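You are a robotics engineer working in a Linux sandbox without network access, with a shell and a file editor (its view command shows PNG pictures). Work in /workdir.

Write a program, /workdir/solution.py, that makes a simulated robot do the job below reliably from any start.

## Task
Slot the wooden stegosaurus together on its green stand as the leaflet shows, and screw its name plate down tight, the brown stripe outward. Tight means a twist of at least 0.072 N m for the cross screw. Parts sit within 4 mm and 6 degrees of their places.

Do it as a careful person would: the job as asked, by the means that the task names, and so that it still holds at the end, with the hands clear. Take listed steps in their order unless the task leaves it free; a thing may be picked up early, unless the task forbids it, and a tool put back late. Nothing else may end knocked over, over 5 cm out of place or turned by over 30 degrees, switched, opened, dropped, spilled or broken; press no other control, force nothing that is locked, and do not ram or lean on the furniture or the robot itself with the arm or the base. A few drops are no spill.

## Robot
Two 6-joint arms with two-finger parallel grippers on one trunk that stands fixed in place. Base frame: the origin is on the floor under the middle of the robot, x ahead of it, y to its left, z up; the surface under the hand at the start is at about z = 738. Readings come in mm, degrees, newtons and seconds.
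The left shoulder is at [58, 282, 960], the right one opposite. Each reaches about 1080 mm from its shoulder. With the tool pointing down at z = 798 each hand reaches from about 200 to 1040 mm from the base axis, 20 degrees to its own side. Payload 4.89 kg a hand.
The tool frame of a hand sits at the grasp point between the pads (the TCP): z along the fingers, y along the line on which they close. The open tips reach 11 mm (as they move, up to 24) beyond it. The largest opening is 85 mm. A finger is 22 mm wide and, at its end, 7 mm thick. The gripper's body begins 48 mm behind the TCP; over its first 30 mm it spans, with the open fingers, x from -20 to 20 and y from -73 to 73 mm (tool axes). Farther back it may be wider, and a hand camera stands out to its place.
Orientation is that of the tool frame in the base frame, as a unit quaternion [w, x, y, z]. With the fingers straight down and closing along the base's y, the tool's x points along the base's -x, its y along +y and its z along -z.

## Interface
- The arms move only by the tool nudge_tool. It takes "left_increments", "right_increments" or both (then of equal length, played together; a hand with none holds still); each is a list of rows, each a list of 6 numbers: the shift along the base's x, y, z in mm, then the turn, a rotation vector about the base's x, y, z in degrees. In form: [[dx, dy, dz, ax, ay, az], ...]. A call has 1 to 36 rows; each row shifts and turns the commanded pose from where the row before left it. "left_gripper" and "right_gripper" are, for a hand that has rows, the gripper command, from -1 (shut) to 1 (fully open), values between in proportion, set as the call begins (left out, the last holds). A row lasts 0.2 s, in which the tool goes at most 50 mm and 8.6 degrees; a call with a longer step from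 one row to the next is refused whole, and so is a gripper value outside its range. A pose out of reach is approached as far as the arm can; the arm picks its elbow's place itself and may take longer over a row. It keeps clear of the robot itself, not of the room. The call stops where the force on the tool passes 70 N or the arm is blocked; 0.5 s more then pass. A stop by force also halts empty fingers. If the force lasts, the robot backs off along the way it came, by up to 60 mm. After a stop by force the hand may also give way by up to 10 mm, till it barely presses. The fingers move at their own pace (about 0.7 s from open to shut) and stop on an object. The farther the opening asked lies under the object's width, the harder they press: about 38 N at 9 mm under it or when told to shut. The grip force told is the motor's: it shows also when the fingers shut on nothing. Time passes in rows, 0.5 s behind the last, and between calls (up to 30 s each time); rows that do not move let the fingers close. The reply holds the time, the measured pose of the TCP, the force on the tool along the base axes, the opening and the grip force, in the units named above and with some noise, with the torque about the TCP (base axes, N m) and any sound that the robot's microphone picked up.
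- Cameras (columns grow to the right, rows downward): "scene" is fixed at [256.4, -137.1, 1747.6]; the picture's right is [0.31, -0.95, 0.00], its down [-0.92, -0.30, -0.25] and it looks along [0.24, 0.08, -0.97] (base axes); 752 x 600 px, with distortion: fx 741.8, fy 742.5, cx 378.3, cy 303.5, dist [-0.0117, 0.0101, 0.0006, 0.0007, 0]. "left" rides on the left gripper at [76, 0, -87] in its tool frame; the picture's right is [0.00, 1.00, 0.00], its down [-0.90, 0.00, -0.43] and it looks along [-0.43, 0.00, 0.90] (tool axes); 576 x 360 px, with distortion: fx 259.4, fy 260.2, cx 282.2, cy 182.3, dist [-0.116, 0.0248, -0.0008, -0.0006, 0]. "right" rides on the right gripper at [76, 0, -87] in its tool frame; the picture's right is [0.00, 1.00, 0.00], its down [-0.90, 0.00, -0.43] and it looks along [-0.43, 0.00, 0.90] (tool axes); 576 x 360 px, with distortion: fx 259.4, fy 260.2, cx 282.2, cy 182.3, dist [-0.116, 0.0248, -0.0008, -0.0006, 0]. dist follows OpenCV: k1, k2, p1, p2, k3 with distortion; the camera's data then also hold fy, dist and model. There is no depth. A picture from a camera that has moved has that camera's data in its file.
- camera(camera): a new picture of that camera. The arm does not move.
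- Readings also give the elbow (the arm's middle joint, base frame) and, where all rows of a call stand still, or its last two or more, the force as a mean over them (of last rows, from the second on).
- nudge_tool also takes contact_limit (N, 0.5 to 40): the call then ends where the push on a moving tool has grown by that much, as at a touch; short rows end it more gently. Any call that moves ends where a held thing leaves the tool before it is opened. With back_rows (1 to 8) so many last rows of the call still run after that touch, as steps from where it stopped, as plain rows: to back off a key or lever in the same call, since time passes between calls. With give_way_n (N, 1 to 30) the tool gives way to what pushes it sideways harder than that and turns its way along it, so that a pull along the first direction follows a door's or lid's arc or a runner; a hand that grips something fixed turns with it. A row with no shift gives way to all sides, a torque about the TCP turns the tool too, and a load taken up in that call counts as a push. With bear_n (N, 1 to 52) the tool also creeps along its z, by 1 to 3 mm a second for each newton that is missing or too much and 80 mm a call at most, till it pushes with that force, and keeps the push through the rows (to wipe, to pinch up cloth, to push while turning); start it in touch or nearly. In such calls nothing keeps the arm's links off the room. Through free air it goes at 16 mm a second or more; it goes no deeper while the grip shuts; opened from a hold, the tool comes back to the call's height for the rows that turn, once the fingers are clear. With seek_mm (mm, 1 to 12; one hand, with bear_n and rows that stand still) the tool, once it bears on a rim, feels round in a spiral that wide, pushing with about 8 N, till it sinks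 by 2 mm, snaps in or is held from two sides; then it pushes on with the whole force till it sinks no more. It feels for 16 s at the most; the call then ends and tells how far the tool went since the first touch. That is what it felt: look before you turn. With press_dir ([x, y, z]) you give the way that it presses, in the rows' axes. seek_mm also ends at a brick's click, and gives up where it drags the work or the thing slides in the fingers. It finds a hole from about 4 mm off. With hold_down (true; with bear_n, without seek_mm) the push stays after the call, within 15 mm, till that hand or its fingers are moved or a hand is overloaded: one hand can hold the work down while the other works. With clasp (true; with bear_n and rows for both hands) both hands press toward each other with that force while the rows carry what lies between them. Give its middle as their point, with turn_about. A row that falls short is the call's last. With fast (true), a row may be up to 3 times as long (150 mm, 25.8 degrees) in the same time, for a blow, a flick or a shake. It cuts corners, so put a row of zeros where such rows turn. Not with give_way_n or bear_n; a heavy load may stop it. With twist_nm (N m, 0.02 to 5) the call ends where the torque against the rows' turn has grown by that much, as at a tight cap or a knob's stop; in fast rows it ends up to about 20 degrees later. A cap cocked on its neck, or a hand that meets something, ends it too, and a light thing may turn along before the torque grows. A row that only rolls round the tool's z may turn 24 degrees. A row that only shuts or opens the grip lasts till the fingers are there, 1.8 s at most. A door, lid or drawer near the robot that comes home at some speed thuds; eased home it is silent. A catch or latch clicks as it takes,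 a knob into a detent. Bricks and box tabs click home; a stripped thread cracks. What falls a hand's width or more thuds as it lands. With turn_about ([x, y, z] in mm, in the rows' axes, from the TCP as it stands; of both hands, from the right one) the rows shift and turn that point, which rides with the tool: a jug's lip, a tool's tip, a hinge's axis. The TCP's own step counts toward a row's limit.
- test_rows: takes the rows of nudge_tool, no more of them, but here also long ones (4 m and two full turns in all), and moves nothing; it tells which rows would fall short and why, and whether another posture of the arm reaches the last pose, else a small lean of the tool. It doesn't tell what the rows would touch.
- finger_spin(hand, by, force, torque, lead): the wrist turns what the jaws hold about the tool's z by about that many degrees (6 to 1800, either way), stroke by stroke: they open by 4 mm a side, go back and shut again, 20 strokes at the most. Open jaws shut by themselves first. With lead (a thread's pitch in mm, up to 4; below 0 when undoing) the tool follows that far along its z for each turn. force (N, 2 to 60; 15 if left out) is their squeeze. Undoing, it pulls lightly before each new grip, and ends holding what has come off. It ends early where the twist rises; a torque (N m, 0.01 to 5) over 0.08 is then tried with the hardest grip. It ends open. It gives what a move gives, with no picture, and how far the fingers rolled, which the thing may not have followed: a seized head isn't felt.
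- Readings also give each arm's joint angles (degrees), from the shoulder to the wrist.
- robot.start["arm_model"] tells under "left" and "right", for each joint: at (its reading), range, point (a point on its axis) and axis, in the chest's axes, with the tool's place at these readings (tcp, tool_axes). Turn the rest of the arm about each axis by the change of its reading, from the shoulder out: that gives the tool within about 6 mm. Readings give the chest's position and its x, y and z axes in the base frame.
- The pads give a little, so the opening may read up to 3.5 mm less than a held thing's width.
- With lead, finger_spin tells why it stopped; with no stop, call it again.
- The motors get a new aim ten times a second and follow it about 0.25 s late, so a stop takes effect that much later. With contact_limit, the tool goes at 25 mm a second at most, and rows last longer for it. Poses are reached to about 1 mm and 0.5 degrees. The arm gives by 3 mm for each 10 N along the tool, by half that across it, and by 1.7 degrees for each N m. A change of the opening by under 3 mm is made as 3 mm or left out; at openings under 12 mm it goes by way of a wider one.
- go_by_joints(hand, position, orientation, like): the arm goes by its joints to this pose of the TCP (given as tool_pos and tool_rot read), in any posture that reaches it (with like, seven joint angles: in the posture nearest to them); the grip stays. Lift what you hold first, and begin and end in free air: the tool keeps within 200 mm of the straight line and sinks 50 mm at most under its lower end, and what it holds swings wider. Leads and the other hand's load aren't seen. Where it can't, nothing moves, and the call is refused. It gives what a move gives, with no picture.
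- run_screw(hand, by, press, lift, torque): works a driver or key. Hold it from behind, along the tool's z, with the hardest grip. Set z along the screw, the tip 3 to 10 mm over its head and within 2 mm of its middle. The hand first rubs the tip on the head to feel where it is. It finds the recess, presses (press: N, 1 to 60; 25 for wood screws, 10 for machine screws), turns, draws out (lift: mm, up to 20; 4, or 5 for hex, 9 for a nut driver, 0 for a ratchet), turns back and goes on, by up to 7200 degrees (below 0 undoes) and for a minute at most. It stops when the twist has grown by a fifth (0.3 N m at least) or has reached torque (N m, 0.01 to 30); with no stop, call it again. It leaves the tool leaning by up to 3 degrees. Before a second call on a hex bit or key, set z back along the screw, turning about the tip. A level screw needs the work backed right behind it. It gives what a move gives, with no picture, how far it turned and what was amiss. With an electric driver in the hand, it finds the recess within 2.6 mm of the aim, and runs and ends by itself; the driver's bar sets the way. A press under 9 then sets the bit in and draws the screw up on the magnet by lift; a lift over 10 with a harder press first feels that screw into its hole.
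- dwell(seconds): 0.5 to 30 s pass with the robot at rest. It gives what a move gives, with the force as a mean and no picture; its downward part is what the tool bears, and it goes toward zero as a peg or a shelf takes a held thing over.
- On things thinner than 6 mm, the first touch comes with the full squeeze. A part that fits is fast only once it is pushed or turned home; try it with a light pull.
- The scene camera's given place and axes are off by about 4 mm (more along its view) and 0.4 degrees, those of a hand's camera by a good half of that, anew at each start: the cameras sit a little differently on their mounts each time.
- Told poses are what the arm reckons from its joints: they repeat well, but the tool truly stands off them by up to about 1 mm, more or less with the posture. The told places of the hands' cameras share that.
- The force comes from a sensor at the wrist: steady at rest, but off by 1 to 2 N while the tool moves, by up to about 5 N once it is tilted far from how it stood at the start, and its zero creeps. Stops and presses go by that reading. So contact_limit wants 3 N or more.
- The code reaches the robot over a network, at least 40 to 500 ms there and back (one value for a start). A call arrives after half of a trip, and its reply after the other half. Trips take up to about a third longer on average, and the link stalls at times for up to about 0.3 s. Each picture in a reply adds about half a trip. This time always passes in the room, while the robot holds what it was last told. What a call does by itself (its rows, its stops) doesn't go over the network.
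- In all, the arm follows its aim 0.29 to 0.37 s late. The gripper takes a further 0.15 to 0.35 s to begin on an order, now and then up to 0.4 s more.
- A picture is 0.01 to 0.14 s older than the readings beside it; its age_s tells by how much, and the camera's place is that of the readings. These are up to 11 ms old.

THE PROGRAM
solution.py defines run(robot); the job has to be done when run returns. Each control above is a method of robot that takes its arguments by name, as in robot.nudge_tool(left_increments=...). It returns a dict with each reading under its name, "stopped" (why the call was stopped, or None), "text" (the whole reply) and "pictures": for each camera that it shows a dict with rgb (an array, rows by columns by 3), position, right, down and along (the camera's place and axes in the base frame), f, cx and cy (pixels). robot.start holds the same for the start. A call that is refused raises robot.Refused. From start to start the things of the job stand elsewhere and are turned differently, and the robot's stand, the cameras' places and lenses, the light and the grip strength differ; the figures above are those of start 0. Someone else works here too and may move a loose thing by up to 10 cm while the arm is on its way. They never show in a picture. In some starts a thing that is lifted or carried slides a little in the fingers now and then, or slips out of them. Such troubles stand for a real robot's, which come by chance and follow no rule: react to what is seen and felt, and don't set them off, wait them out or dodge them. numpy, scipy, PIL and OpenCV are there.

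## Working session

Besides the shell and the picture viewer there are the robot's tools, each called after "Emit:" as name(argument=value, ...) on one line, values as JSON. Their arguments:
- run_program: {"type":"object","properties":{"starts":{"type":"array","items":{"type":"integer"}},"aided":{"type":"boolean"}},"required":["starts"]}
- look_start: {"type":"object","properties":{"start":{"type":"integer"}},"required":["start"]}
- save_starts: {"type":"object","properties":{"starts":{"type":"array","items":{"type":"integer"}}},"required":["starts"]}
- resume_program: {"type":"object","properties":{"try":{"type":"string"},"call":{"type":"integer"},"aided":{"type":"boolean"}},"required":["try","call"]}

Start 0 reads:
t: 0.0
left_tool_pos: [556.9, 277.5, 1029.3]
left_tool_rot: [0.001, 0.0, 1.0, 0.0]
left_contact_force: [0.0, 0.0, 0.0]
left_torque: [0.0, 0.0, 0.0]
left_width: 85.1
left_gripper_force: 0.2
left_joint angles: [1.0, 3.2, 0.0, 103.6, 106.9, 90.0, 0.9]
left_elbow: [83.0, 413.0, 1384.0]
right_tool_pos: [586.5, -268.5, 1038.7]
right_tool_rot: [0.0, 0.0, 1.0, 0.0]
right_contact_force: [0.0, 0.0, 0.0]
right_torque: [0.0, 0.0, 0.0]
right_width: 85.1
right_gripper_force: 0.2
right_joint angles: [1.9, 7.1, 0.0, 97.8, 104.9, 90.0, 1.9]
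right_elbow: [112.0, -410.9, 1381.9]
chest position: [-0.0, 0.2, 960.0]
chest axes: [[1.0, 0.0001, 0.0], [-0.0001, 1.0, 0.0], [0.0, 0.0, 1.0]]
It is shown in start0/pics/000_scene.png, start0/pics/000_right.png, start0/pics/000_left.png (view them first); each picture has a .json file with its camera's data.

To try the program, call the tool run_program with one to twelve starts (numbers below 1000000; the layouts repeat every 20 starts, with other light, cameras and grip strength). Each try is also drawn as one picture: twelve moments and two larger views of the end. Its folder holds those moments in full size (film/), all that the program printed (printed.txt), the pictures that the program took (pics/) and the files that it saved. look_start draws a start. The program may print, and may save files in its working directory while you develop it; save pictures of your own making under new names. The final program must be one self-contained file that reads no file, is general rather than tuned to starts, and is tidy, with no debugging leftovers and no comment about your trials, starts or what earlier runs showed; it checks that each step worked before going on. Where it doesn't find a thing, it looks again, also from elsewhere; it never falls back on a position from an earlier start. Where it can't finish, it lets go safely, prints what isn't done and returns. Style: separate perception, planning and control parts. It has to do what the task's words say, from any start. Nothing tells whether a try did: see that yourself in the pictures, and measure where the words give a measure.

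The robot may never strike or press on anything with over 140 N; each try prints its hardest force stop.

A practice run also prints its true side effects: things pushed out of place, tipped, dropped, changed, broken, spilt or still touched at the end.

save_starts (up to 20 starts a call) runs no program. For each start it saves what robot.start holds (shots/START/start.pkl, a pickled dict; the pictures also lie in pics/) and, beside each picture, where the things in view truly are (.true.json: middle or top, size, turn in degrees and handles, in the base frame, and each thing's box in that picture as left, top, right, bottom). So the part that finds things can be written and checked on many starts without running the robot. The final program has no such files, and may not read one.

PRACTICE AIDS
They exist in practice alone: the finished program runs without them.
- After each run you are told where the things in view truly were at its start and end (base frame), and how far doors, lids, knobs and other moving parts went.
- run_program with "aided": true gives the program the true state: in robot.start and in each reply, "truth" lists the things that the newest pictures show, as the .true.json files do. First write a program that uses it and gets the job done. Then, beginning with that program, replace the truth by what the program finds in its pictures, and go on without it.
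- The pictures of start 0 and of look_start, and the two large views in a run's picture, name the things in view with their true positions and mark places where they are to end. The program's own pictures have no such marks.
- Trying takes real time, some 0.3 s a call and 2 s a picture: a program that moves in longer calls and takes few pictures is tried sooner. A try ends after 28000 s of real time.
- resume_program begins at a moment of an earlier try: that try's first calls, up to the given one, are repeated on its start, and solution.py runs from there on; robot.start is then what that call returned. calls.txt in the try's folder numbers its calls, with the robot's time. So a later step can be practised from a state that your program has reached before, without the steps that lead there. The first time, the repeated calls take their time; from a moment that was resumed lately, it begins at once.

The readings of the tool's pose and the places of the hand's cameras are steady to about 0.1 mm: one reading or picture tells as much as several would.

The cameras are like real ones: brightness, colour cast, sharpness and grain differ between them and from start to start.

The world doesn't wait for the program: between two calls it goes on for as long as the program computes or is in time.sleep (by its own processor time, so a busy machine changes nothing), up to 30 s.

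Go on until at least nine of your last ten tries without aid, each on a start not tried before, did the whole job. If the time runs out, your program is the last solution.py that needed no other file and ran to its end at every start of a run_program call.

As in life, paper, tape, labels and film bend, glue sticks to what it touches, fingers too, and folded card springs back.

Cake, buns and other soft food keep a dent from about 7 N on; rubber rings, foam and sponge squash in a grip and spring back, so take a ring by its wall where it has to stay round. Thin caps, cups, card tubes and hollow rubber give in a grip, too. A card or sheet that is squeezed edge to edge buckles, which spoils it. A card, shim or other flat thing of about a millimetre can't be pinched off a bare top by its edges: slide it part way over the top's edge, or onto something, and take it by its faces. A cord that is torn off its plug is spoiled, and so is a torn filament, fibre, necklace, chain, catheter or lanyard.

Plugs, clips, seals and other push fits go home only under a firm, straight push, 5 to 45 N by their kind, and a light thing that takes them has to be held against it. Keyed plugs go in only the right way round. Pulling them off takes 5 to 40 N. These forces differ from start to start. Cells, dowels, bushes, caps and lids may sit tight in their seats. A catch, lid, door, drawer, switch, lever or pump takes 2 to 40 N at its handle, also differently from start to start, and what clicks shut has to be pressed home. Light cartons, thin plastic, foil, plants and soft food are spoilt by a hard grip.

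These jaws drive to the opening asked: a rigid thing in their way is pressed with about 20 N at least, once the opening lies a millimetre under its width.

```bash
cd /workdir; ls -laR . | head -50; cat start0/pics/*.json; nproc; free -g; python3 -V
```

```text
.:
total 16
drwxr-xr-x  4 agent agent 4096 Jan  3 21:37 .
drwxr-xr-x 22 root  root  4096 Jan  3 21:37 ..
drwxr-xr-x  2 agent agent 4096 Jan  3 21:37 pics
drwxr-xr-x  3 agent agent 4096 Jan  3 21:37 start0

./pics:
total 8
drwxr-xr-x 2 agent agent 4096 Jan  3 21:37 .
drwxr-xr-x 4 agent agent 4096 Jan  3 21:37 ..

./start0:
total 12
drwxr-xr-x 3 agent agent 4096 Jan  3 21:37 .
drwxr-xr-x 4 agent agent 4096 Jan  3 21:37 ..
drwxr-xr-x 2 agent agent 4096 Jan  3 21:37 pics

./start0/pics:
total 1224
drwxr-xr-x 2 agent agent   4096 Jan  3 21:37 .
drwxr-xr-x 3 agent agent   4096 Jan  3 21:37 ..
-rw-r--r-- 1 agent agent    272 Jan  1  1970 000_left.json
-rw-r--r-- 1 agent agent 306598 Jan  1  1970 000_left.png
-rw-r--r-- 1 agent agent    273 Jan  1  1970 000_right.json
-rw-r--r-- 1 agent agent 318003 Jan  1  1970 000_right.png
-rw-r--r-- 1 agent agent    273 Jan  1  1970 000_scene.json
-rw-r--r-- 1 agent agent 603852 Jan  1  1970 000_scene.png
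{"position": [481.1, 278.0, 1115.5], "right": [0.0005, 1.0, 0.0006], "down": [0.9025, -0.0009, 0.4307], "along": [0.4307, 0.0003, -0.9025], "f": 259.4, "cx": 282.2, "cy": 182.3, "fy": 260.2, "dist": [-0.116, 0.0248, -0.0008, -0.0006, 0], "model": "radial", "age_s": 0.041}{"position": [511.5, -267.6, 1125.3], "right": [0.0002, 1.0, 0.0005], "down": [0.9031, -0.0003, 0.4294], "along": [0.4294, 0.0004, -0.9031], "f": 259.4, "cx": 282.2, "cy": 182.3, "fy": 260.2, "dist": [-0.116, 0.0248, -0.0008, -0.0006, 0], "model": "radial", "age_s": 0.057}{"position": [256.4, -137.1, 1747.6], "right": [0.3132, -0.9497, 0.0], "down": [-0.9198, -0.3033, -0.249], "along": [0.2365, 0.078, -0.9685], "f": 741.8, "cx": 378.3, "cy": 303.5, "fy": 742.5, "dist": [-0.0117, 0.0101, 0.0006, 0.0007, 0], "model": "radial", "age_s": 0.037}2
               total        used        free      shared  buff/cache   available
Mem:               3           0           3           0           0           3
Swap:              0           0           0
Python 3.13.15
```

View /workdir/start0/pics/000_scene.png

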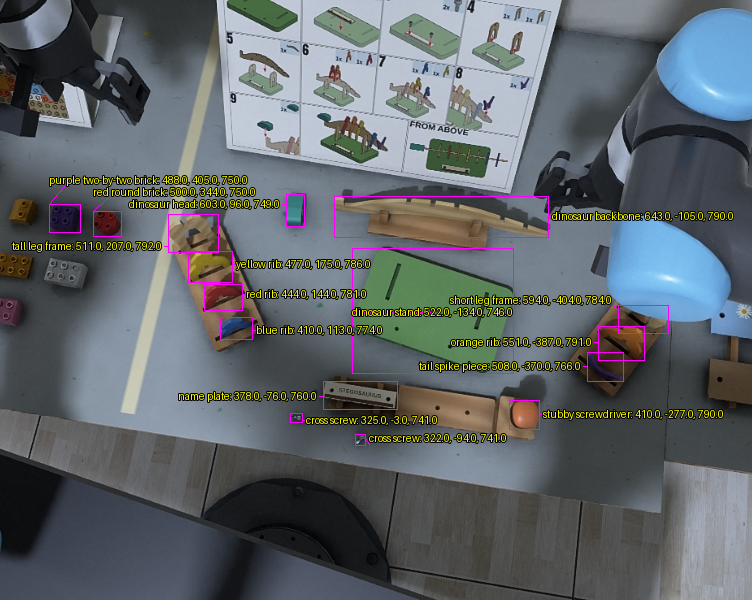

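View /workdir/start0/pics/000_right.png

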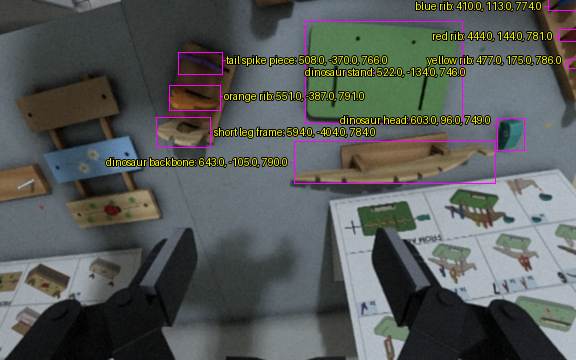

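View /workdir/start0/pics/000_left.png

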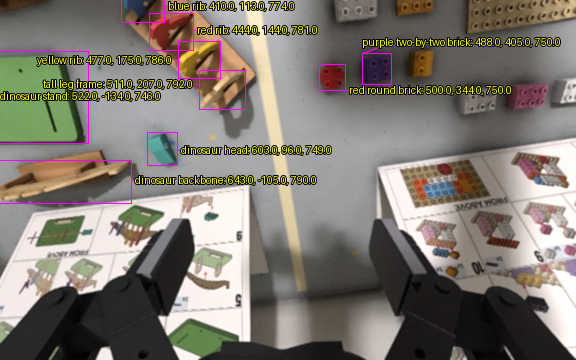

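Emit:
save_starts(starts=[0,1,2,3,4,5,6,7,8,9,10,11,12,13,14,15,16,17,18,19])

```text
shots/0: start.pkl, pics/000_scene.true.json, pics/000_right.true.json, pics/000_left.true.json
shots/1: start.pkl, pics/000_scene.true.json, pics/000_right.true.json, pics/000_left.true.json
shots/2: start.pkl, pics/000_scene.true.json, pics/000_right.true.json, pics/000_left.true.json
shots/3: start.pkl, pics/000_scene.true.json, pics/000_right.true.json, pics/000_left.true.json
shots/4: start.pkl, pics/000_scene.true.json, pics/000_right.true.json, pics/000_left.true.json
shots/5: start.pkl, pics/000_scene.true.json, pics/000_right.true.json, pics/000_left.true.json
shots/6: start.pkl, pics/000_scene.true.json, pics/000_right.true.json, pics/000_left.true.json
shots/7: start.pkl, pics/000_scene.true.json, pics/000_right.true.json, pics/000_left.true.json
shots/8: start.pkl, pics/000_scene.true.json, pics/000_right.true.json, pics/000_left.true.json
shots/9: start.pkl, pics/000_scene.true.json, pics/000_right.true.json, pics/000_left.true.json
shots/10: start.pkl, pics/000_scene.true.json, pics/000_right.true.json, pics/000_left.true.json
shots/11: start.pkl, pics/000_scene.true.json, pics/000_right.true.json, pics/000_left.true.json
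shots/12: start.pkl, pics/000_scene.true.json, pics/000_right.true.json, pics/000_left.true.json
shots/13: start.pkl, pics/000_scene.true.json, pics/000_right.true.json, pics/000_left.true.json
shots/14: start.pkl, pics/000_scene.true.json, pics/000_right.true.json, pics/000_left.true.json
shots/15: start.pkl, pics/000_scene.true.json, pics/000_right.true.json, pics/000_left.true.json
shots/16: start.pkl, pics/000_scene.true.json, pics/000_right.true.json, pics/000_left.true.json
shots/17: start.pkl, pics/000_scene.true.json, pics/000_right.true.json, pics/000_left.true.json
shots/18: start.pkl, pics/000_scene.true.json, pics/000_right.true.json, pics/000_left.true.json
shots/19: start.pkl, pics/000_scene.true.json, pics/000_right.true.json, pics/000_left.true.json
```

```bash
cd /workdir; ls -R shots/0; cat shots/0/pics/000_scene.true.json; echo; python3 -c "
import pickle
d=pickle.load(open('shots/0/start.pkl','rb'))
for k,v in d.items():
    if k!='pictures': print(k,':',v)
for k,v in d['pictures'].items():
    print(k,{a:(b if a!='rgb' else b.shape) for a,b in v.items()})
"; pip list 2>/dev/null
```

```text
shots/0:
pics
start.pkl

shots/0/pics:
000_left.json
000_left.png
000_left.true.json
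000_right.json
000_right.png
000_right.true.json
000_scene.json
000_scene.png
000_scene.true.json
{"time_s": 0.0, "things": [{"name": "dinosaur stand", "centre": [522.0, -134.0, 746.0], "size": [200.0, 122.0, 16.0], "yaw": -91.0, "tilt": 0, "foot_top_z": [738.0, 754.0], "box": [352, 248, 513, 373]}, {"name": "short leg frame", "centre": [594.0, -404.0, 784.0], "size": [5.0, 54.0, 84.0], "yaw": -22.0, "tilt": 0, "foot_top_z": [742.0, 826.0], "box": [618, 305, 668, 333]}, {"name": "tall leg frame", "centre": [511.0, 207.0, 792.0], "size": [5.0, 54.0, 101.0], "yaw": 43.0, "tilt": 0, "foot_top_z": [742.0, 843.0], "box": [168, 214, 218, 252]}, {"name": "red rib", "centre": [444.0, 144.0, 781.0], "size": [5.0, 52.0, 78.0], "yaw": 43.0, "tilt": 0, "foot_top_z": [742.0, 820.0], "box": [204, 284, 242, 310]}, {"name": "orange rib", "centre": [551.0, -387.0, 791.0], "size": [5.0, 58.0, 98.0], "yaw": -22.0, "tilt": 0, "foot_top_z": [742.0, 840.0], "box": [598, 326, 644, 360]}, {"name": "yellow rib", "centre": [477.0, 175.0, 786.0], "size": [5.0, 58.0, 89.0], "yaw": 43.0, "tilt": 0, "foot_top_z": [742.0, 831.0], "box": [188, 251, 232, 282]}, {"name": "blue rib", "centre": [410.0, 113.0, 774.0], "size": [5.0, 44.0, 64.0], "yaw": 43.0, "tilt": 0, "foot_top_z": [742.0, 806.0], "box": [220, 317, 252, 339]}, {"name": "tail spike piece", "centre": [508.0, -370.0, 766.0], "size": [5.0, 54.0, 48.0], "yaw": -22.0, "tilt": 0, "foot_top_z": [742.0, 790.0], "box": [587, 352, 623, 381]}, {"name": "dinosaur backbone", "centre": [643.0, -105.0, 790.0], "size": [297.0, 5.0, 80.0], "yaw": -81.0, "tilt": 0, "foot_top_z": [750.0, 830.0], "box": [334, 196, 548, 237]}, {"name": "dinosaur head", "centre": [603.0, 96.0, 749.0], "size": [46.0, 22.0, 23.0], "yaw": -165.0, "tilt": 0, "foot_top_z": [738.0, 761.0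], "box": [286, 194, 304, 226]}, {"name": "name plate", "centre": [378.0, -76.0, 760.0], "size": [96.0, 22.0, 4.0], "yaw": -81.0, "tilt": 0, "foot_top_z": [758.0, 762.0], "box": [323, 381, 397, 409]}, {"name": "cross screw", "centre": [322.0, -94.0, 741.0], "size": [9.0, 9.0, 16.0], "yaw": -156.0, "tilt": 78, "foot_top_z": [734.0, 748.0], "box": [355, 434, 365, 445]}, {"name": "cross screw", "centre": [325.0, -3.0, 741.0], "size": [9.0, 9.0, 16.0], "yaw": 136.0, "tilt": 78, "foot_top_z": [734.0, 748.0], "box": [290, 413, 302, 422]}, {"name": "red round brick", "centre": [500.0, 344.0, 750.0], "size": [32.0, 32.0, 23.0], "yaw": 97.0, "tilt": 0, "foot_top_z": [738.0, 761.0], "box": [93, 211, 121, 236]}, {"name": "stubby screwdriver", "centre": [410.0, -277.0, 790.0], "size": [95.0, 36.0, 33.0], "yaw": 95.0, "tilt": 83, "foot_top_z": [741.0, 839.0], "handles": [[410.0, -281.0, 816.0]], "box": [509, 400, 539, 429]}, {"name": "purple two-by-two brick", "centre": [488.0, 405.0, 750.0], "size": [32.0, 32.0, 23.0], "yaw": -79.0, "tilt": 0, "foot_top_z": [738.0, 761.0], "box": [49, 204, 80, 232]}]}
stopped : None
text : t: 0.0
left_tool_pos: [556.9, 277.5, 1029.3]
left_tool_rot: [0.001, 0.0, 1.0, 0.0]
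left_contact_force: [0.0, 0.0, 0.0]
left_torque: [0.0, 0.0, 0.0]
left_width: 85.1
left_gripper_force: 0.2
left_joint angles: [1.0, 3.2, 0.0, 103.6, 106.9, 90.0, 0.9]
left_elbow: [83.0, 413.0, 1384.0]
right_tool_pos: [586.5, -268.5, 1038.7]
right_tool_rot: [0.0, 0.0, 1.0, 0.0]
right_contact_force: [0.0, 0.0, 0.0]
right_torque: [0.0, 0.0, 0.0]
right_width: 85.1
right_gripper_force: 0.2
right_joint angles: [1.9, 7.1, 0.0, 97.8, 104.9, 90.0, 1.9]
right_elbow: [112.0, -410.9, 1381.9]
chest position: [-0.0, 0.2, 960.0]
chest axes: [[1.0, 0.0001, 0.0], [-0.0001, 1.0, 0.0], [0.0, 0.0, 1.0]]
t : 0.0
left_tool_pos : [556.9, 277.5, 1029.3]
left_tool_rot : [0.001, 0.0, 1.0, 0.0]
left_contact_force : [0.0, 0.0, 0.0]
left_torque : [0.0, 0.0, 0.0]
left_width : 85.1
left_gripper_force : 0.2
left_joint angles : [1.0, 3.2, 0.0, 103.6, 106.9, 90.0, 0.9]
left_elbow : [83.0, 413.0, 1384.0]
right_tool_pos : [586.5, -268.5, 1038.7]
right_tool_rot : [0.0, 0.0, 1.0, 0.0]
right_contact_force : [0.0, 0.0, 0.0]
right_torque : [0.0, 0.0, 0.0]
right_width : 85.1
right_gripper_force : 0.2
right_joint angles : [1.9, 7.1, 0.0, 97.8, 104.9, 90.0, 1.9]
right_elbow : [112.0, -410.9, 1381.9]
chest position : [-0.0, 0.2, 960.0]
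chest axes : [[1.0, 0.0001, 0.0], [-0.0001, 1.0, 0.0], [0.0, 0.0, 1.0]]
arm_model : {'left': {'at': [0.98, 3.19, 0.0, 103.6, 106.87, 89.97, 0.92], 'range': [[-170.0, 170.0], [-95.0, 112.0], [0.0, 0.0], [2.0, 164.0], [-66.0, 273.0], [-170.0, 170.0], [-175.0, 175.0]], 'point': [[60.0, 420.0, 0.0], [57.6, 282.0, 0.0], [57.6, 282.0, 0.0], [83.5, 412.6, 424.3], [458.7, 406.2, 311.1], [456.6, 279.2, 311.1], [556.7, 277.4, 211.3]], 'axis': [[0.0, 0.0, -1.0], [0.0171, 0.9999, 0.0], [0.0, 0.0, 0.0], [0.0171, 0.9999, 0.0], [-0.0171, -0.9999, 0.0], [0.9999, -0.0171, 0.0014], [-0.0014, 0.0005, 1.0]], 'slides': [False, False, False, False, False, False, False], 'tcp': [556.9, 277.4, 69.2], 'tool_axes': [[-1.0, 0.001, -0.0014], [0.001, 1.0, -0.0005], [0.0014, -0.0005, -1.0]]}, 'right': {'at': [1.9, 7.1, 0.0, 97.81, 104.89, 90.04, 1.93], 'range': [[-170.0, 170.0], [-95.0, 112.0], [0.0, 0.0], [2.0, 164.0], [-66.0, 273.0], [-170.0, 170.0], [-175.0, 175.0]], 'point': [[60.0, -420.0, 0.0], [55.4, -282.1, 0.0], [55.4, -282.1, 0.0], [112.2, -411.3, 421.7], [490.8, -398.7, 320.9], [486.6, -271.8, 320.9], [586.5, -268.5, 220.9]], 'axis': [[0.0, 0.0, 1.0], [-0.0331, 0.9995, 0.0], [0.0, 0.0, 0.0], [-0.0331, 0.9995, 0.0], [0.0331, -0.9995, 0.0], [-0.9995, -0.0331, 0.0004], [-0.0004, -0.0007, -1.0]], 'slides': [False, False, False, False, False, False, False], 'tcp': [586.5, -268.6, 78.8], 'tool_axes': [[-1.0, 0.0005, 0.0004], [0.0005, 1.0, -0.0007], [-0.0004, -0.0007, -1.0]]}}
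scene {'position': array([ 256.4, -137.1, 1747.6]), 'right': array([ 0.3132, -0.9497,  0.    ]), 'down': array([-0.9198, -0.3033, -0.249 ]), 'along': array([ 0.2365,  0.078 , -0.9685]), 'f': 741.8, 'cx': 378.3, 'cy': 303.5, 'fy': 742.5, 'dist': array([-0.0117,  0.0101,  0.0006,  0.0007,  0.    ]), 'model': 'radial', 'age_s': 0.037, 'rgb': (600, 752, 3)}
right {'position': array([ 511.5, -267.6, 1125.3]), 'right': array([2.e-04, 1.e+00, 5.e-04]), 'down': array([ 9.031e-01, -3.000e-04,  4.294e-01]), 'along': array([ 4.294e-01,  4.000e-04, -9.031e-01]), 'f': 259.4, 'cx': 282.2, 'cy': 182.3, 'fy': 260.2, 'dist': array([-0.116 ,  0.0248, -0.0008, -0.0006,  0.    ]), 'model': 'radial', 'age_s': 0.057, 'rgb': (360, 576, 3)}
left {'position': array([ 481.1,  278. , 1115.5]), 'right': array([5.e-04, 1.e+00, 6.e-04]), 'down': array([ 9.025e-01, -9.000e-04,  4.307e-01]), 'along': array([ 4.307e-01,  3.000e-04, -9.025e-01]), 'f': 259.4, 'cx': 282.2, 'cy': 182.3, 'fy': 260.2, 'dist': array([-0.116 ,  0.0248, -0.0008, -0.0006,  0.    ]), 'model': 'radial', 'age_s': 0.041, 'rgb': (360, 576, 3)}
```

```bash
cd /workdir; mkdir -p w; python3 -c "
import pickle,cv2,numpy as np
print(cv2.__version__)
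for g in range(5):
    ims=[]
    for s in range(4*g,4*g+4):
        d=pickle.load(open(f'shots/{s}/start.pkl','rb'))
        im=d['pictures']['scene']['rgb'][:,:,::-1].copy()
        cv2.putText(im,str(s),(10,580),0,1,(0,255,255),2)
        ims.append(im)
    cv2.imwrite(f'w/sc{g}.png',np.vstack([np.hstack(ims[:2]),np.hstack(ims[2:])]))
import json
for s in range(20):
    d=pickle.load(open(f'shots/{s}/start.pkl','rb'))
    print('---',s,d['left_tool_pos'],d['right_tool_pos'],d['pictures']['scene']['position'],d['pictures']['scene']['f'],d['pictures']['left']['f'],d['chest position'])
    for t in json.load(open(f'shots/{s}/pics/000_scene.true.json'))['things']:
        print('  ',t['name'],t['centre'],t['size'],t['yaw'],t['tilt'],t['foot_top_z'])
" > w/all.txt; head -120 w/all.txt
```

```text
4.12.0
--- 0 [556.9, 277.5, 1029.3] [586.5, -268.5, 1038.7] [ 256.4 -137.1 1747.6] 741.8 259.4 [-0.0, 0.2, 960.0]
   dinosaur stand [522.0, -134.0, 746.0] [200.0, 122.0, 16.0] -91.0 0 [738.0, 754.0]
   short leg frame [594.0, -404.0, 784.0] [5.0, 54.0, 84.0] -22.0 0 [742.0, 826.0]
   tall leg frame [511.0, 207.0, 792.0] [5.0, 54.0, 101.0] 43.0 0 [742.0, 843.0]
   red rib [444.0, 144.0, 781.0] [5.0, 52.0, 78.0] 43.0 0 [742.0, 820.0]
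   orange rib [551.0, -387.0, 791.0] [5.0, 58.0, 98.0] -22.0 0 [742.0, 840.0]
   yellow rib [477.0, 175.0, 786.0] [5.0, 58.0, 89.0] 43.0 0 [742.0, 831.0]
   blue rib [410.0, 113.0, 774.0] [5.0, 44.0, 64.0] 43.0 0 [742.0, 806.0]
   tail spike piece [508.0, -370.0, 766.0] [5.0, 54.0, 48.0] -22.0 0 [742.0, 790.0]
   dinosaur backbone [643.0, -105.0, 790.0] [297.0, 5.0, 80.0] -81.0 0 [750.0, 830.0]
   dinosaur head [603.0, 96.0, 749.0] [46.0, 22.0, 23.0] -165.0 0 [738.0, 761.0]
   name plate [378.0, -76.0, 760.0] [96.0, 22.0, 4.0] -81.0 0 [758.0, 762.0]
   cross screw [322.0, -94.0, 741.0] [9.0, 9.0, 16.0] -156.0 78 [734.0, 748.0]
   cross screw [325.0, -3.0, 741.0] [9.0, 9.0, 16.0] 136.0 78 [734.0, 748.0]
   red round brick [500.0, 344.0, 750.0] [32.0, 32.0, 23.0] 97.0 0 [738.0, 761.0]
   stubby screwdriver [410.0, -277.0, 790.0] [95.0, 36.0, 33.0] 95.0 83 [741.0, 839.0]
   purple two-by-two brick [488.0, 405.0, 750.0] [32.0, 32.0, 23.0] -79.0 0 [738.0, 761.0]
--- 1 [492.1, 476.4, 990.1] [559.7, -27.7, 1043.6] [ 343.   184.1 1718.7] 602.3 259.4 [0.1, 0.1, 960.0]
   dinosaur stand [545.0, 63.0, 755.0] [200.0, 122.0, 16.0] -83.0 0 [747.0, 763.0]
   short leg frame [631.0, -146.0, 793.0] [5.0, 54.0, 84.0] 14.0 0 [751.0, 835.0]
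   tall leg frame [599.0, 319.0, 801.0] [5.0, 54.0, 101.0] 4.0 0 [751.0, 852.0]
   red rib [507.0, 312.0, 790.0] [5.0, 52.0, 78.0] 4.0 0 [751.0, 829.0]
   orange rib [586.0, -157.0, 800.0] [5.0, 58.0, 98.0] 14.0 0 [751.0, 849.0]
   yellow rib [553.0, 316.0, 795.0] [5.0, 58.0, 89.0] 4.0 0 [751.0, 840.0]
   blue rib [461.0, 309.0, 783.0] [5.0, 44.0, 64.0] 4.0 0 [751.0, 815.0]
   tail spike piece [541.0, -168.0, 775.0] [5.0, 54.0, 48.0] 14.0 0 [751.0, 799.0]
   dinosaur backbone [680.0, 134.0, 799.0] [297.0, 5.0, 80.0] -84.0 0 [759.0, 839.0]
   dinosaur head [489.0, 221.0, 758.0] [46.0, 22.0, 23.0] -4.0 0 [747.0, 770.0]
   name plate [406.0, 87.0, 769.0] [96.0, 22.0, 4.0] -75.0 0 [767.0, 771.0]
   cross screw [631.0, 89.0, 750.0] [9.0, 9.0, 16.0] 32.0 78 [743.0, 757.0]
   cross screw [750.0, 36.0, 750.0] [9.0, 9.0, 16.0] 136.0 78 [743.0, 757.0]
   red round brick [540.0, 526.0, 759.0] [32.0, 32.0, 23.0] 98.0 0 [747.0, 770.0]
   white two-by-three brick [453.0, 551.0, 759.0] [48.0, 32.0, 23.0] -82.0 0 [747.0, 770.0]
   purple two-by-two brick [528.0, 587.0, 759.0] [32.0, 32.0, 23.0] -79.0 0 [747.0, 770.0]
--- 2 [605.8, 165.5, 1031.1] [517.1, -216.9, 1047.6] [  96.   -20.2 1680.1] 671.8 259.4 [-0.0, 0.0, 959.9]
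   dinosaur stand [470.0, -174.0, 744.0] [200.0, 122.0, 16.0] -86.0 0 [736.0, 752.0]
   short leg frame [497.0, -341.0, 782.0] [5.0, 54.0, 84.0] -4.0 0 [740.0, 824.0]
   tall leg frame [509.0, 91.0, 791.0] [5.0, 54.0, 101.0] -33.0 0 [740.0, 841.0]
   red rib [432.0, 141.0, 779.0] [5.0, 52.0, 78.0] -33.0 0 [740.0, 818.0]
   orange rib [451.0, -338.0, 789.0] [5.0, 58.0, 98.0] -4.0 0 [740.0, 838.0]
   yellow rib [470.0, 116.0, 785.0] [5.0, 58.0, 89.0] -33.0 0 [740.0, 829.0]
   blue rib [393.0, 166.0, 772.0] [5.0, 44.0, 64.0] -33.0 0 [740.0, 804.0]
   tail spike piece [405.0, -335.0, 764.0] [5.0, 54.0, 48.0] -4.0 0 [740.0, 788.0]
   dinosaur backbone [634.0, -197.0, 788.0] [297.0, 5.0, 80.0] -98.0 0 [748.0, 828.0]
   dinosaur head [579.0, -79.0, 748.0] [46.0, 22.0, 23.0] -101.0 0 [736.0, 759.0]
   name plate [356.0, -174.0, 758.0] [96.0, 22.0, 4.0] -94.0 0 [756.0, 760.0]
   cross screw [593.0, -36.0, 740.0] [9.0, 9.0, 16.0] -62.0 78 [733.0, 747.0]
   cross screw [439.0, -41.0, 740.0] [9.0, 9.0, 16.0] -60.0 78 [733.0, 747.0]
   red round brick [557.0, 313.0, 748.0] [32.0, 32.0, 23.0] 85.0 0 [736.0, 760.0]
   backbone rest [636.0, -184.0, 767.0] [170.0, 50.0, 61.0] -98.0 0 [736.0, 797.0]
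   slotted stand [451.0, 128.0, 743.0] [74.0, 168.0, 14.0] -123.0 0 [736.0, 750.0]
--- 3 [554.8, 317.1, 1046.0] [530.3, -181.8, 1041.2] [ 486.5 -754.4 1354.1] 673.8 259.4 [0.1, -0.1, 960.2]
   dinosaur stand [674.0, -40.0, 739.0] [200.0, 122.0, 16.0] -80.0 0 [731.0, 747.0]
   short leg frame [630.0, -272.0, 777.0] [5.0, 54.0, 84.0] 39.0 0 [735.0, 819.0]
   tall leg frame [719.0, 207.0, 785.0] [5.0, 54.0, 101.0] -20.0 0 [735.0, 836.0]
   red rib [632.0, 238.0, 774.0] [5.0, 52.0, 78.0] -20.0 0 [735.0, 813.0]
   orange rib [594.0, -301.0, 784.0] [5.0, 58.0, 98.0] 39.0 0 [735.0, 833.0]
   yellow rib [676.0, 223.0, 779.0] [5.0, 58.0, 89.0] -20.0 0 [735.0, 824.0]
   blue rib [589.0, 254.0, 767.0] [5.0, 44.0, 64.0] -20.0 0 [735.0, 799.0]
   tail spike piece [558.0, -330.0, 759.0] [5.0, 54.0, 48.0] 39.0 0 [735.0, 783.0]
   dinosaur backbone [816.0, 15.0, 783.0] [297.0, 5.0, 80.0] -81.0 0 [743.0, 823.0]
   dinosaur head [667.0, 120.0, 742.0] [46.0, 22.0, 23.0] -170.0 0 [731.0, 754.0]
   name plate [523.0, 52.0, 753.0] [96.0, 22.0, 4.0] -88.0 0 [751.0, 755.0]
   cross screw [581.0, -119.0, 734.0] [9.0, 9.0, 16.0] 151.0 78 [727.0, 741.0]
   cross screw [749.0, -278.0, 734.0] [9.0, 9.0, 16.0] 171.0 77 [728.0, 741.0]
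   stubby screwdriver [530.0, -152.0, 783.0] [95.0, 36.0, 33.0] 88.0 83 [734.0, 832.0]
   fittings stand [526.0, -44.0, 749.0] [272.0, 49.0, 36.0] -88.0 0 [731.0, 767.0]
   slotted stand [594.0, -301.0, 738.0] [74.0, 122.0, 14.0] -51.0 0 [731.0, 745.0]
--- 4 [645.8, 339.6, 986.3] [525.3, -196.0, 1043.5] [ 340.2  264.7 1730.3] 555.7 259.4 [-0.1, -0.0, 959.9]
   dinosaur stand [611.0, -16.0, 739.0] [200.0, 122.0, 16.0] -103.0 0 [731.0, 747.0]
   short leg frame [506.0, -257.0, 777.0] [5.0, 54.0, 84.0] -13.0 0 [735.0, 819.0]
   tall leg frame [607.0, 153.0, 786.0] [5.0, 54.0, 101.0] -25.0 0 [735.0, 836.0]
   red rib [523.0, 192.0, 774.0] [5.0, 52.0, 78.0] -25.0 0 [735.0, 813.0]
   orange rib [462.0, -246.0, 784.0] [5.0, 58.0, 98.0] -13.0 0 [735.0, 833.0]
   yellow rib [565.0, 172.0, 780.0] [5.0, 58.0, 89.0] -25.0 0 [735.0, 824.0]
   blue rib [482.0, 211.0, 767.0] [5.0, 44.0, 64.0] -25.0 0 [735.0, 799.0]
   tail spike piece [417.0, -236.0, 759.0] [5.0, 54.0, 48.0] -13.0 0 [735.0, 783.0]
   dinosaur backbone [738.0, -56.0, 783.0] [297.0, 5.0, 80.0] -101.0 0 [743.0, 823.0]
   dinosaur head [570.0, 299.0, 743.0] [46.0, 22.0, 23.0] 131.0 0 [731.0, 754.0]
   name plate [492.0, 60.0, 753.0] [96.0, 22.0, 4.0] -109.0 0 [751.0, 755.0]
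   cross screw [617.0, 304.0, 735.0] [9.0, 9.0, 16.0] -177.0 77 [729.0, 741.0]
   cross screw [687.0, -309.0, 735.0] [9.0, 9.0, 16.0] 76.0 78 [728.0, 742.0]
   red round brick [743.0, 429.0, 743.0] [32.0, 32.0, 23.0] 79.0 0 [731.0, 755.0]
   stubby screwdriver [424.0, -132.0, 783.0] [95.0, 36.0, 33.0] 67.0 83 [734.0, 833.0]
   white two-by-three brick [669.0, 481.0, 743.0] [48.0, 32.0, 23.0] -101.0 0 [731.0, 755.0]
--- 5 [678.7, 368.0, 1077.6] [554.4, -278.7, 990.5] [ 298.   -65.7 2094. ] 793.2 259.4 [0.0, 0.1, 960.0]
   dinosaur stand [734.0, -125.0, 755.0] [200.0, 122.0, 16.0] -70.0 0 [747.0, 763.0]
   short leg frame [924.0, -342.0, 793.0] [5.0, 54.0, 84.0] 0.0 0 [751.0, 835.0]
   tall leg frame [819.0, 176.0, 801.0] [5.0, 54.0, 101.0] 17.0 0 [751.0, 852.0]
   red rib [731.0, 149.0, 790.0] [5.0, 52.0, 78.0] 17.0 0 [751.0, 829.0]
   orange rib [878.0, -342.0, 800.0] [5.0, 58.0, 98.0] 0.0 0 [751.0, 849.0]
   yellow rib [775.0, 163.0, 795.0] [5.0, 58.0, 89.0] 17.0 0 [751.0, 840.0]
   blue rib [687.0, 136.0, 783.0] [5.0, 44.0, 64.0] 17.0 0 [751.0, 815.0]
   tail spike piece [832.0, -343.0, 775.0] [5.0, 54.0, 48.0] 0.0 0 [751.0, 799.0]
   dinosaur backbone [871.0, -108.0, 799.0] [297.0, 5.0, 80.0] -80.0 0 [759.0, 839.0]
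   dinosaur head [807.0, 75.0, 758.0] [46.0, 22.0, 23.0] 82.0 0 [747.0, 770.0]
   name plate [595.0, -55.0, 769.0] [96.0, 22.0, 4.0] -86.0 0 [767.0, 771.0]
   cross screw [733.0, 35.0, 750.0] [9.0, 9.0, 16.0] 103.0 78 [743.0, 757.0]
   cross screw [553.0, 10.0, 750.0] [9.0, 9.0, 16.0] -123.0 78 [743.0, 757.0]
   stubby screwdriver [608.0, -258.0, 799.0] [95.0, 36.0, 33.0] 90.0 83 [750.0, 848.0]
   fittings stand [602.0, -151.0, 765.0] [272.0, 49.0, 36.0] -86.0 0 [747.0, 783.0]
   purple two-by-two brick [673.0, 382.0, 759.0] [32.0, 32.0, 23.0] -75.0 0 [747.0, 770.0]
--- 6 [573.2, 262.0, 1008.1] [533.6, -172.2, 983.6] [ 170.3  -28.7 1703.7] 769.3 259.4 [-0.1, -0.0, 959.9]
   dinosaur stand [439.0, -73.0, 749.0] [200.0, 122.0, 16.0] -86.0 0 [741.0, 757.0]
   short leg frame [509.0, -323.0, 787.0] [5.0, 54.0, 84.0] 6.0 0 [745.0, 829.0]
   tall leg frame [550.0, 232.0, 795.0] [5.0, 54.0, 101.0] 12.0 0 [745.0, 846.0]
   red rib [460.0, 212.0, 784.0] [5.0, 52.0, 78.0] 12.0 0 [745.0, 823.0]
   orange rib [463.0, -327.0, 794.0] [5.0, 58.0, 98.0] 6.0 0 [745.0, 843.0]
   yellow rib [505.0, 222.0, 789.0] [5.0, 58.0, 89.0] 12.0 0 [745.0, 834.0]
   blue rib [416.0, 202.0, 777.0] [5.0, 44.0, 64.0] 12.0 0 [745.0, 809.0]
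   tail spike piece [418.0, -332.0, 769.0] [5.0, 54.0, 48.0] 6.0 0 [745.0, 793.0]
   dinosaur backbone [560.0, -40.0, 793.0] [297.0, 5.0, 80.0] -90.0 0 [753.0, 833.0]
   dinosaur head [408.0, 76.0, 752.0] [46.0, 22.0, 23.0] -47.0 0 [741.0, 764.0]
   name plate [308.0, -10.0, 763.0] [96.0, 22.0, 4.0] -92.0 0 [761.0, 765.0]
   cross screw [467.0, -234.0, 744.0] [9.0, 9.0, 16.0] 23.0 78 [737.0, 751.0]
   cross screw [537.0, -257.0, 744.0] [9.0, 9.0, 16.0] 137.0 77 [738.0, 751.0]
   backbone rest [560.0, -26.0, 771.0] [170.0, 50.0, 61.0] -90.0 0 [741.0, 802.0]
   slotted stand [483.0, 217.0, 748.0] [74.0, 168.0, 14.0] -78.0 0 [741.0, 755.0]
   stegosaurus leaflet [737.0, -47.0, 873.0] [420.0, 193.0, 265.0] -90.0 0 [741.0, 1006.0]
```

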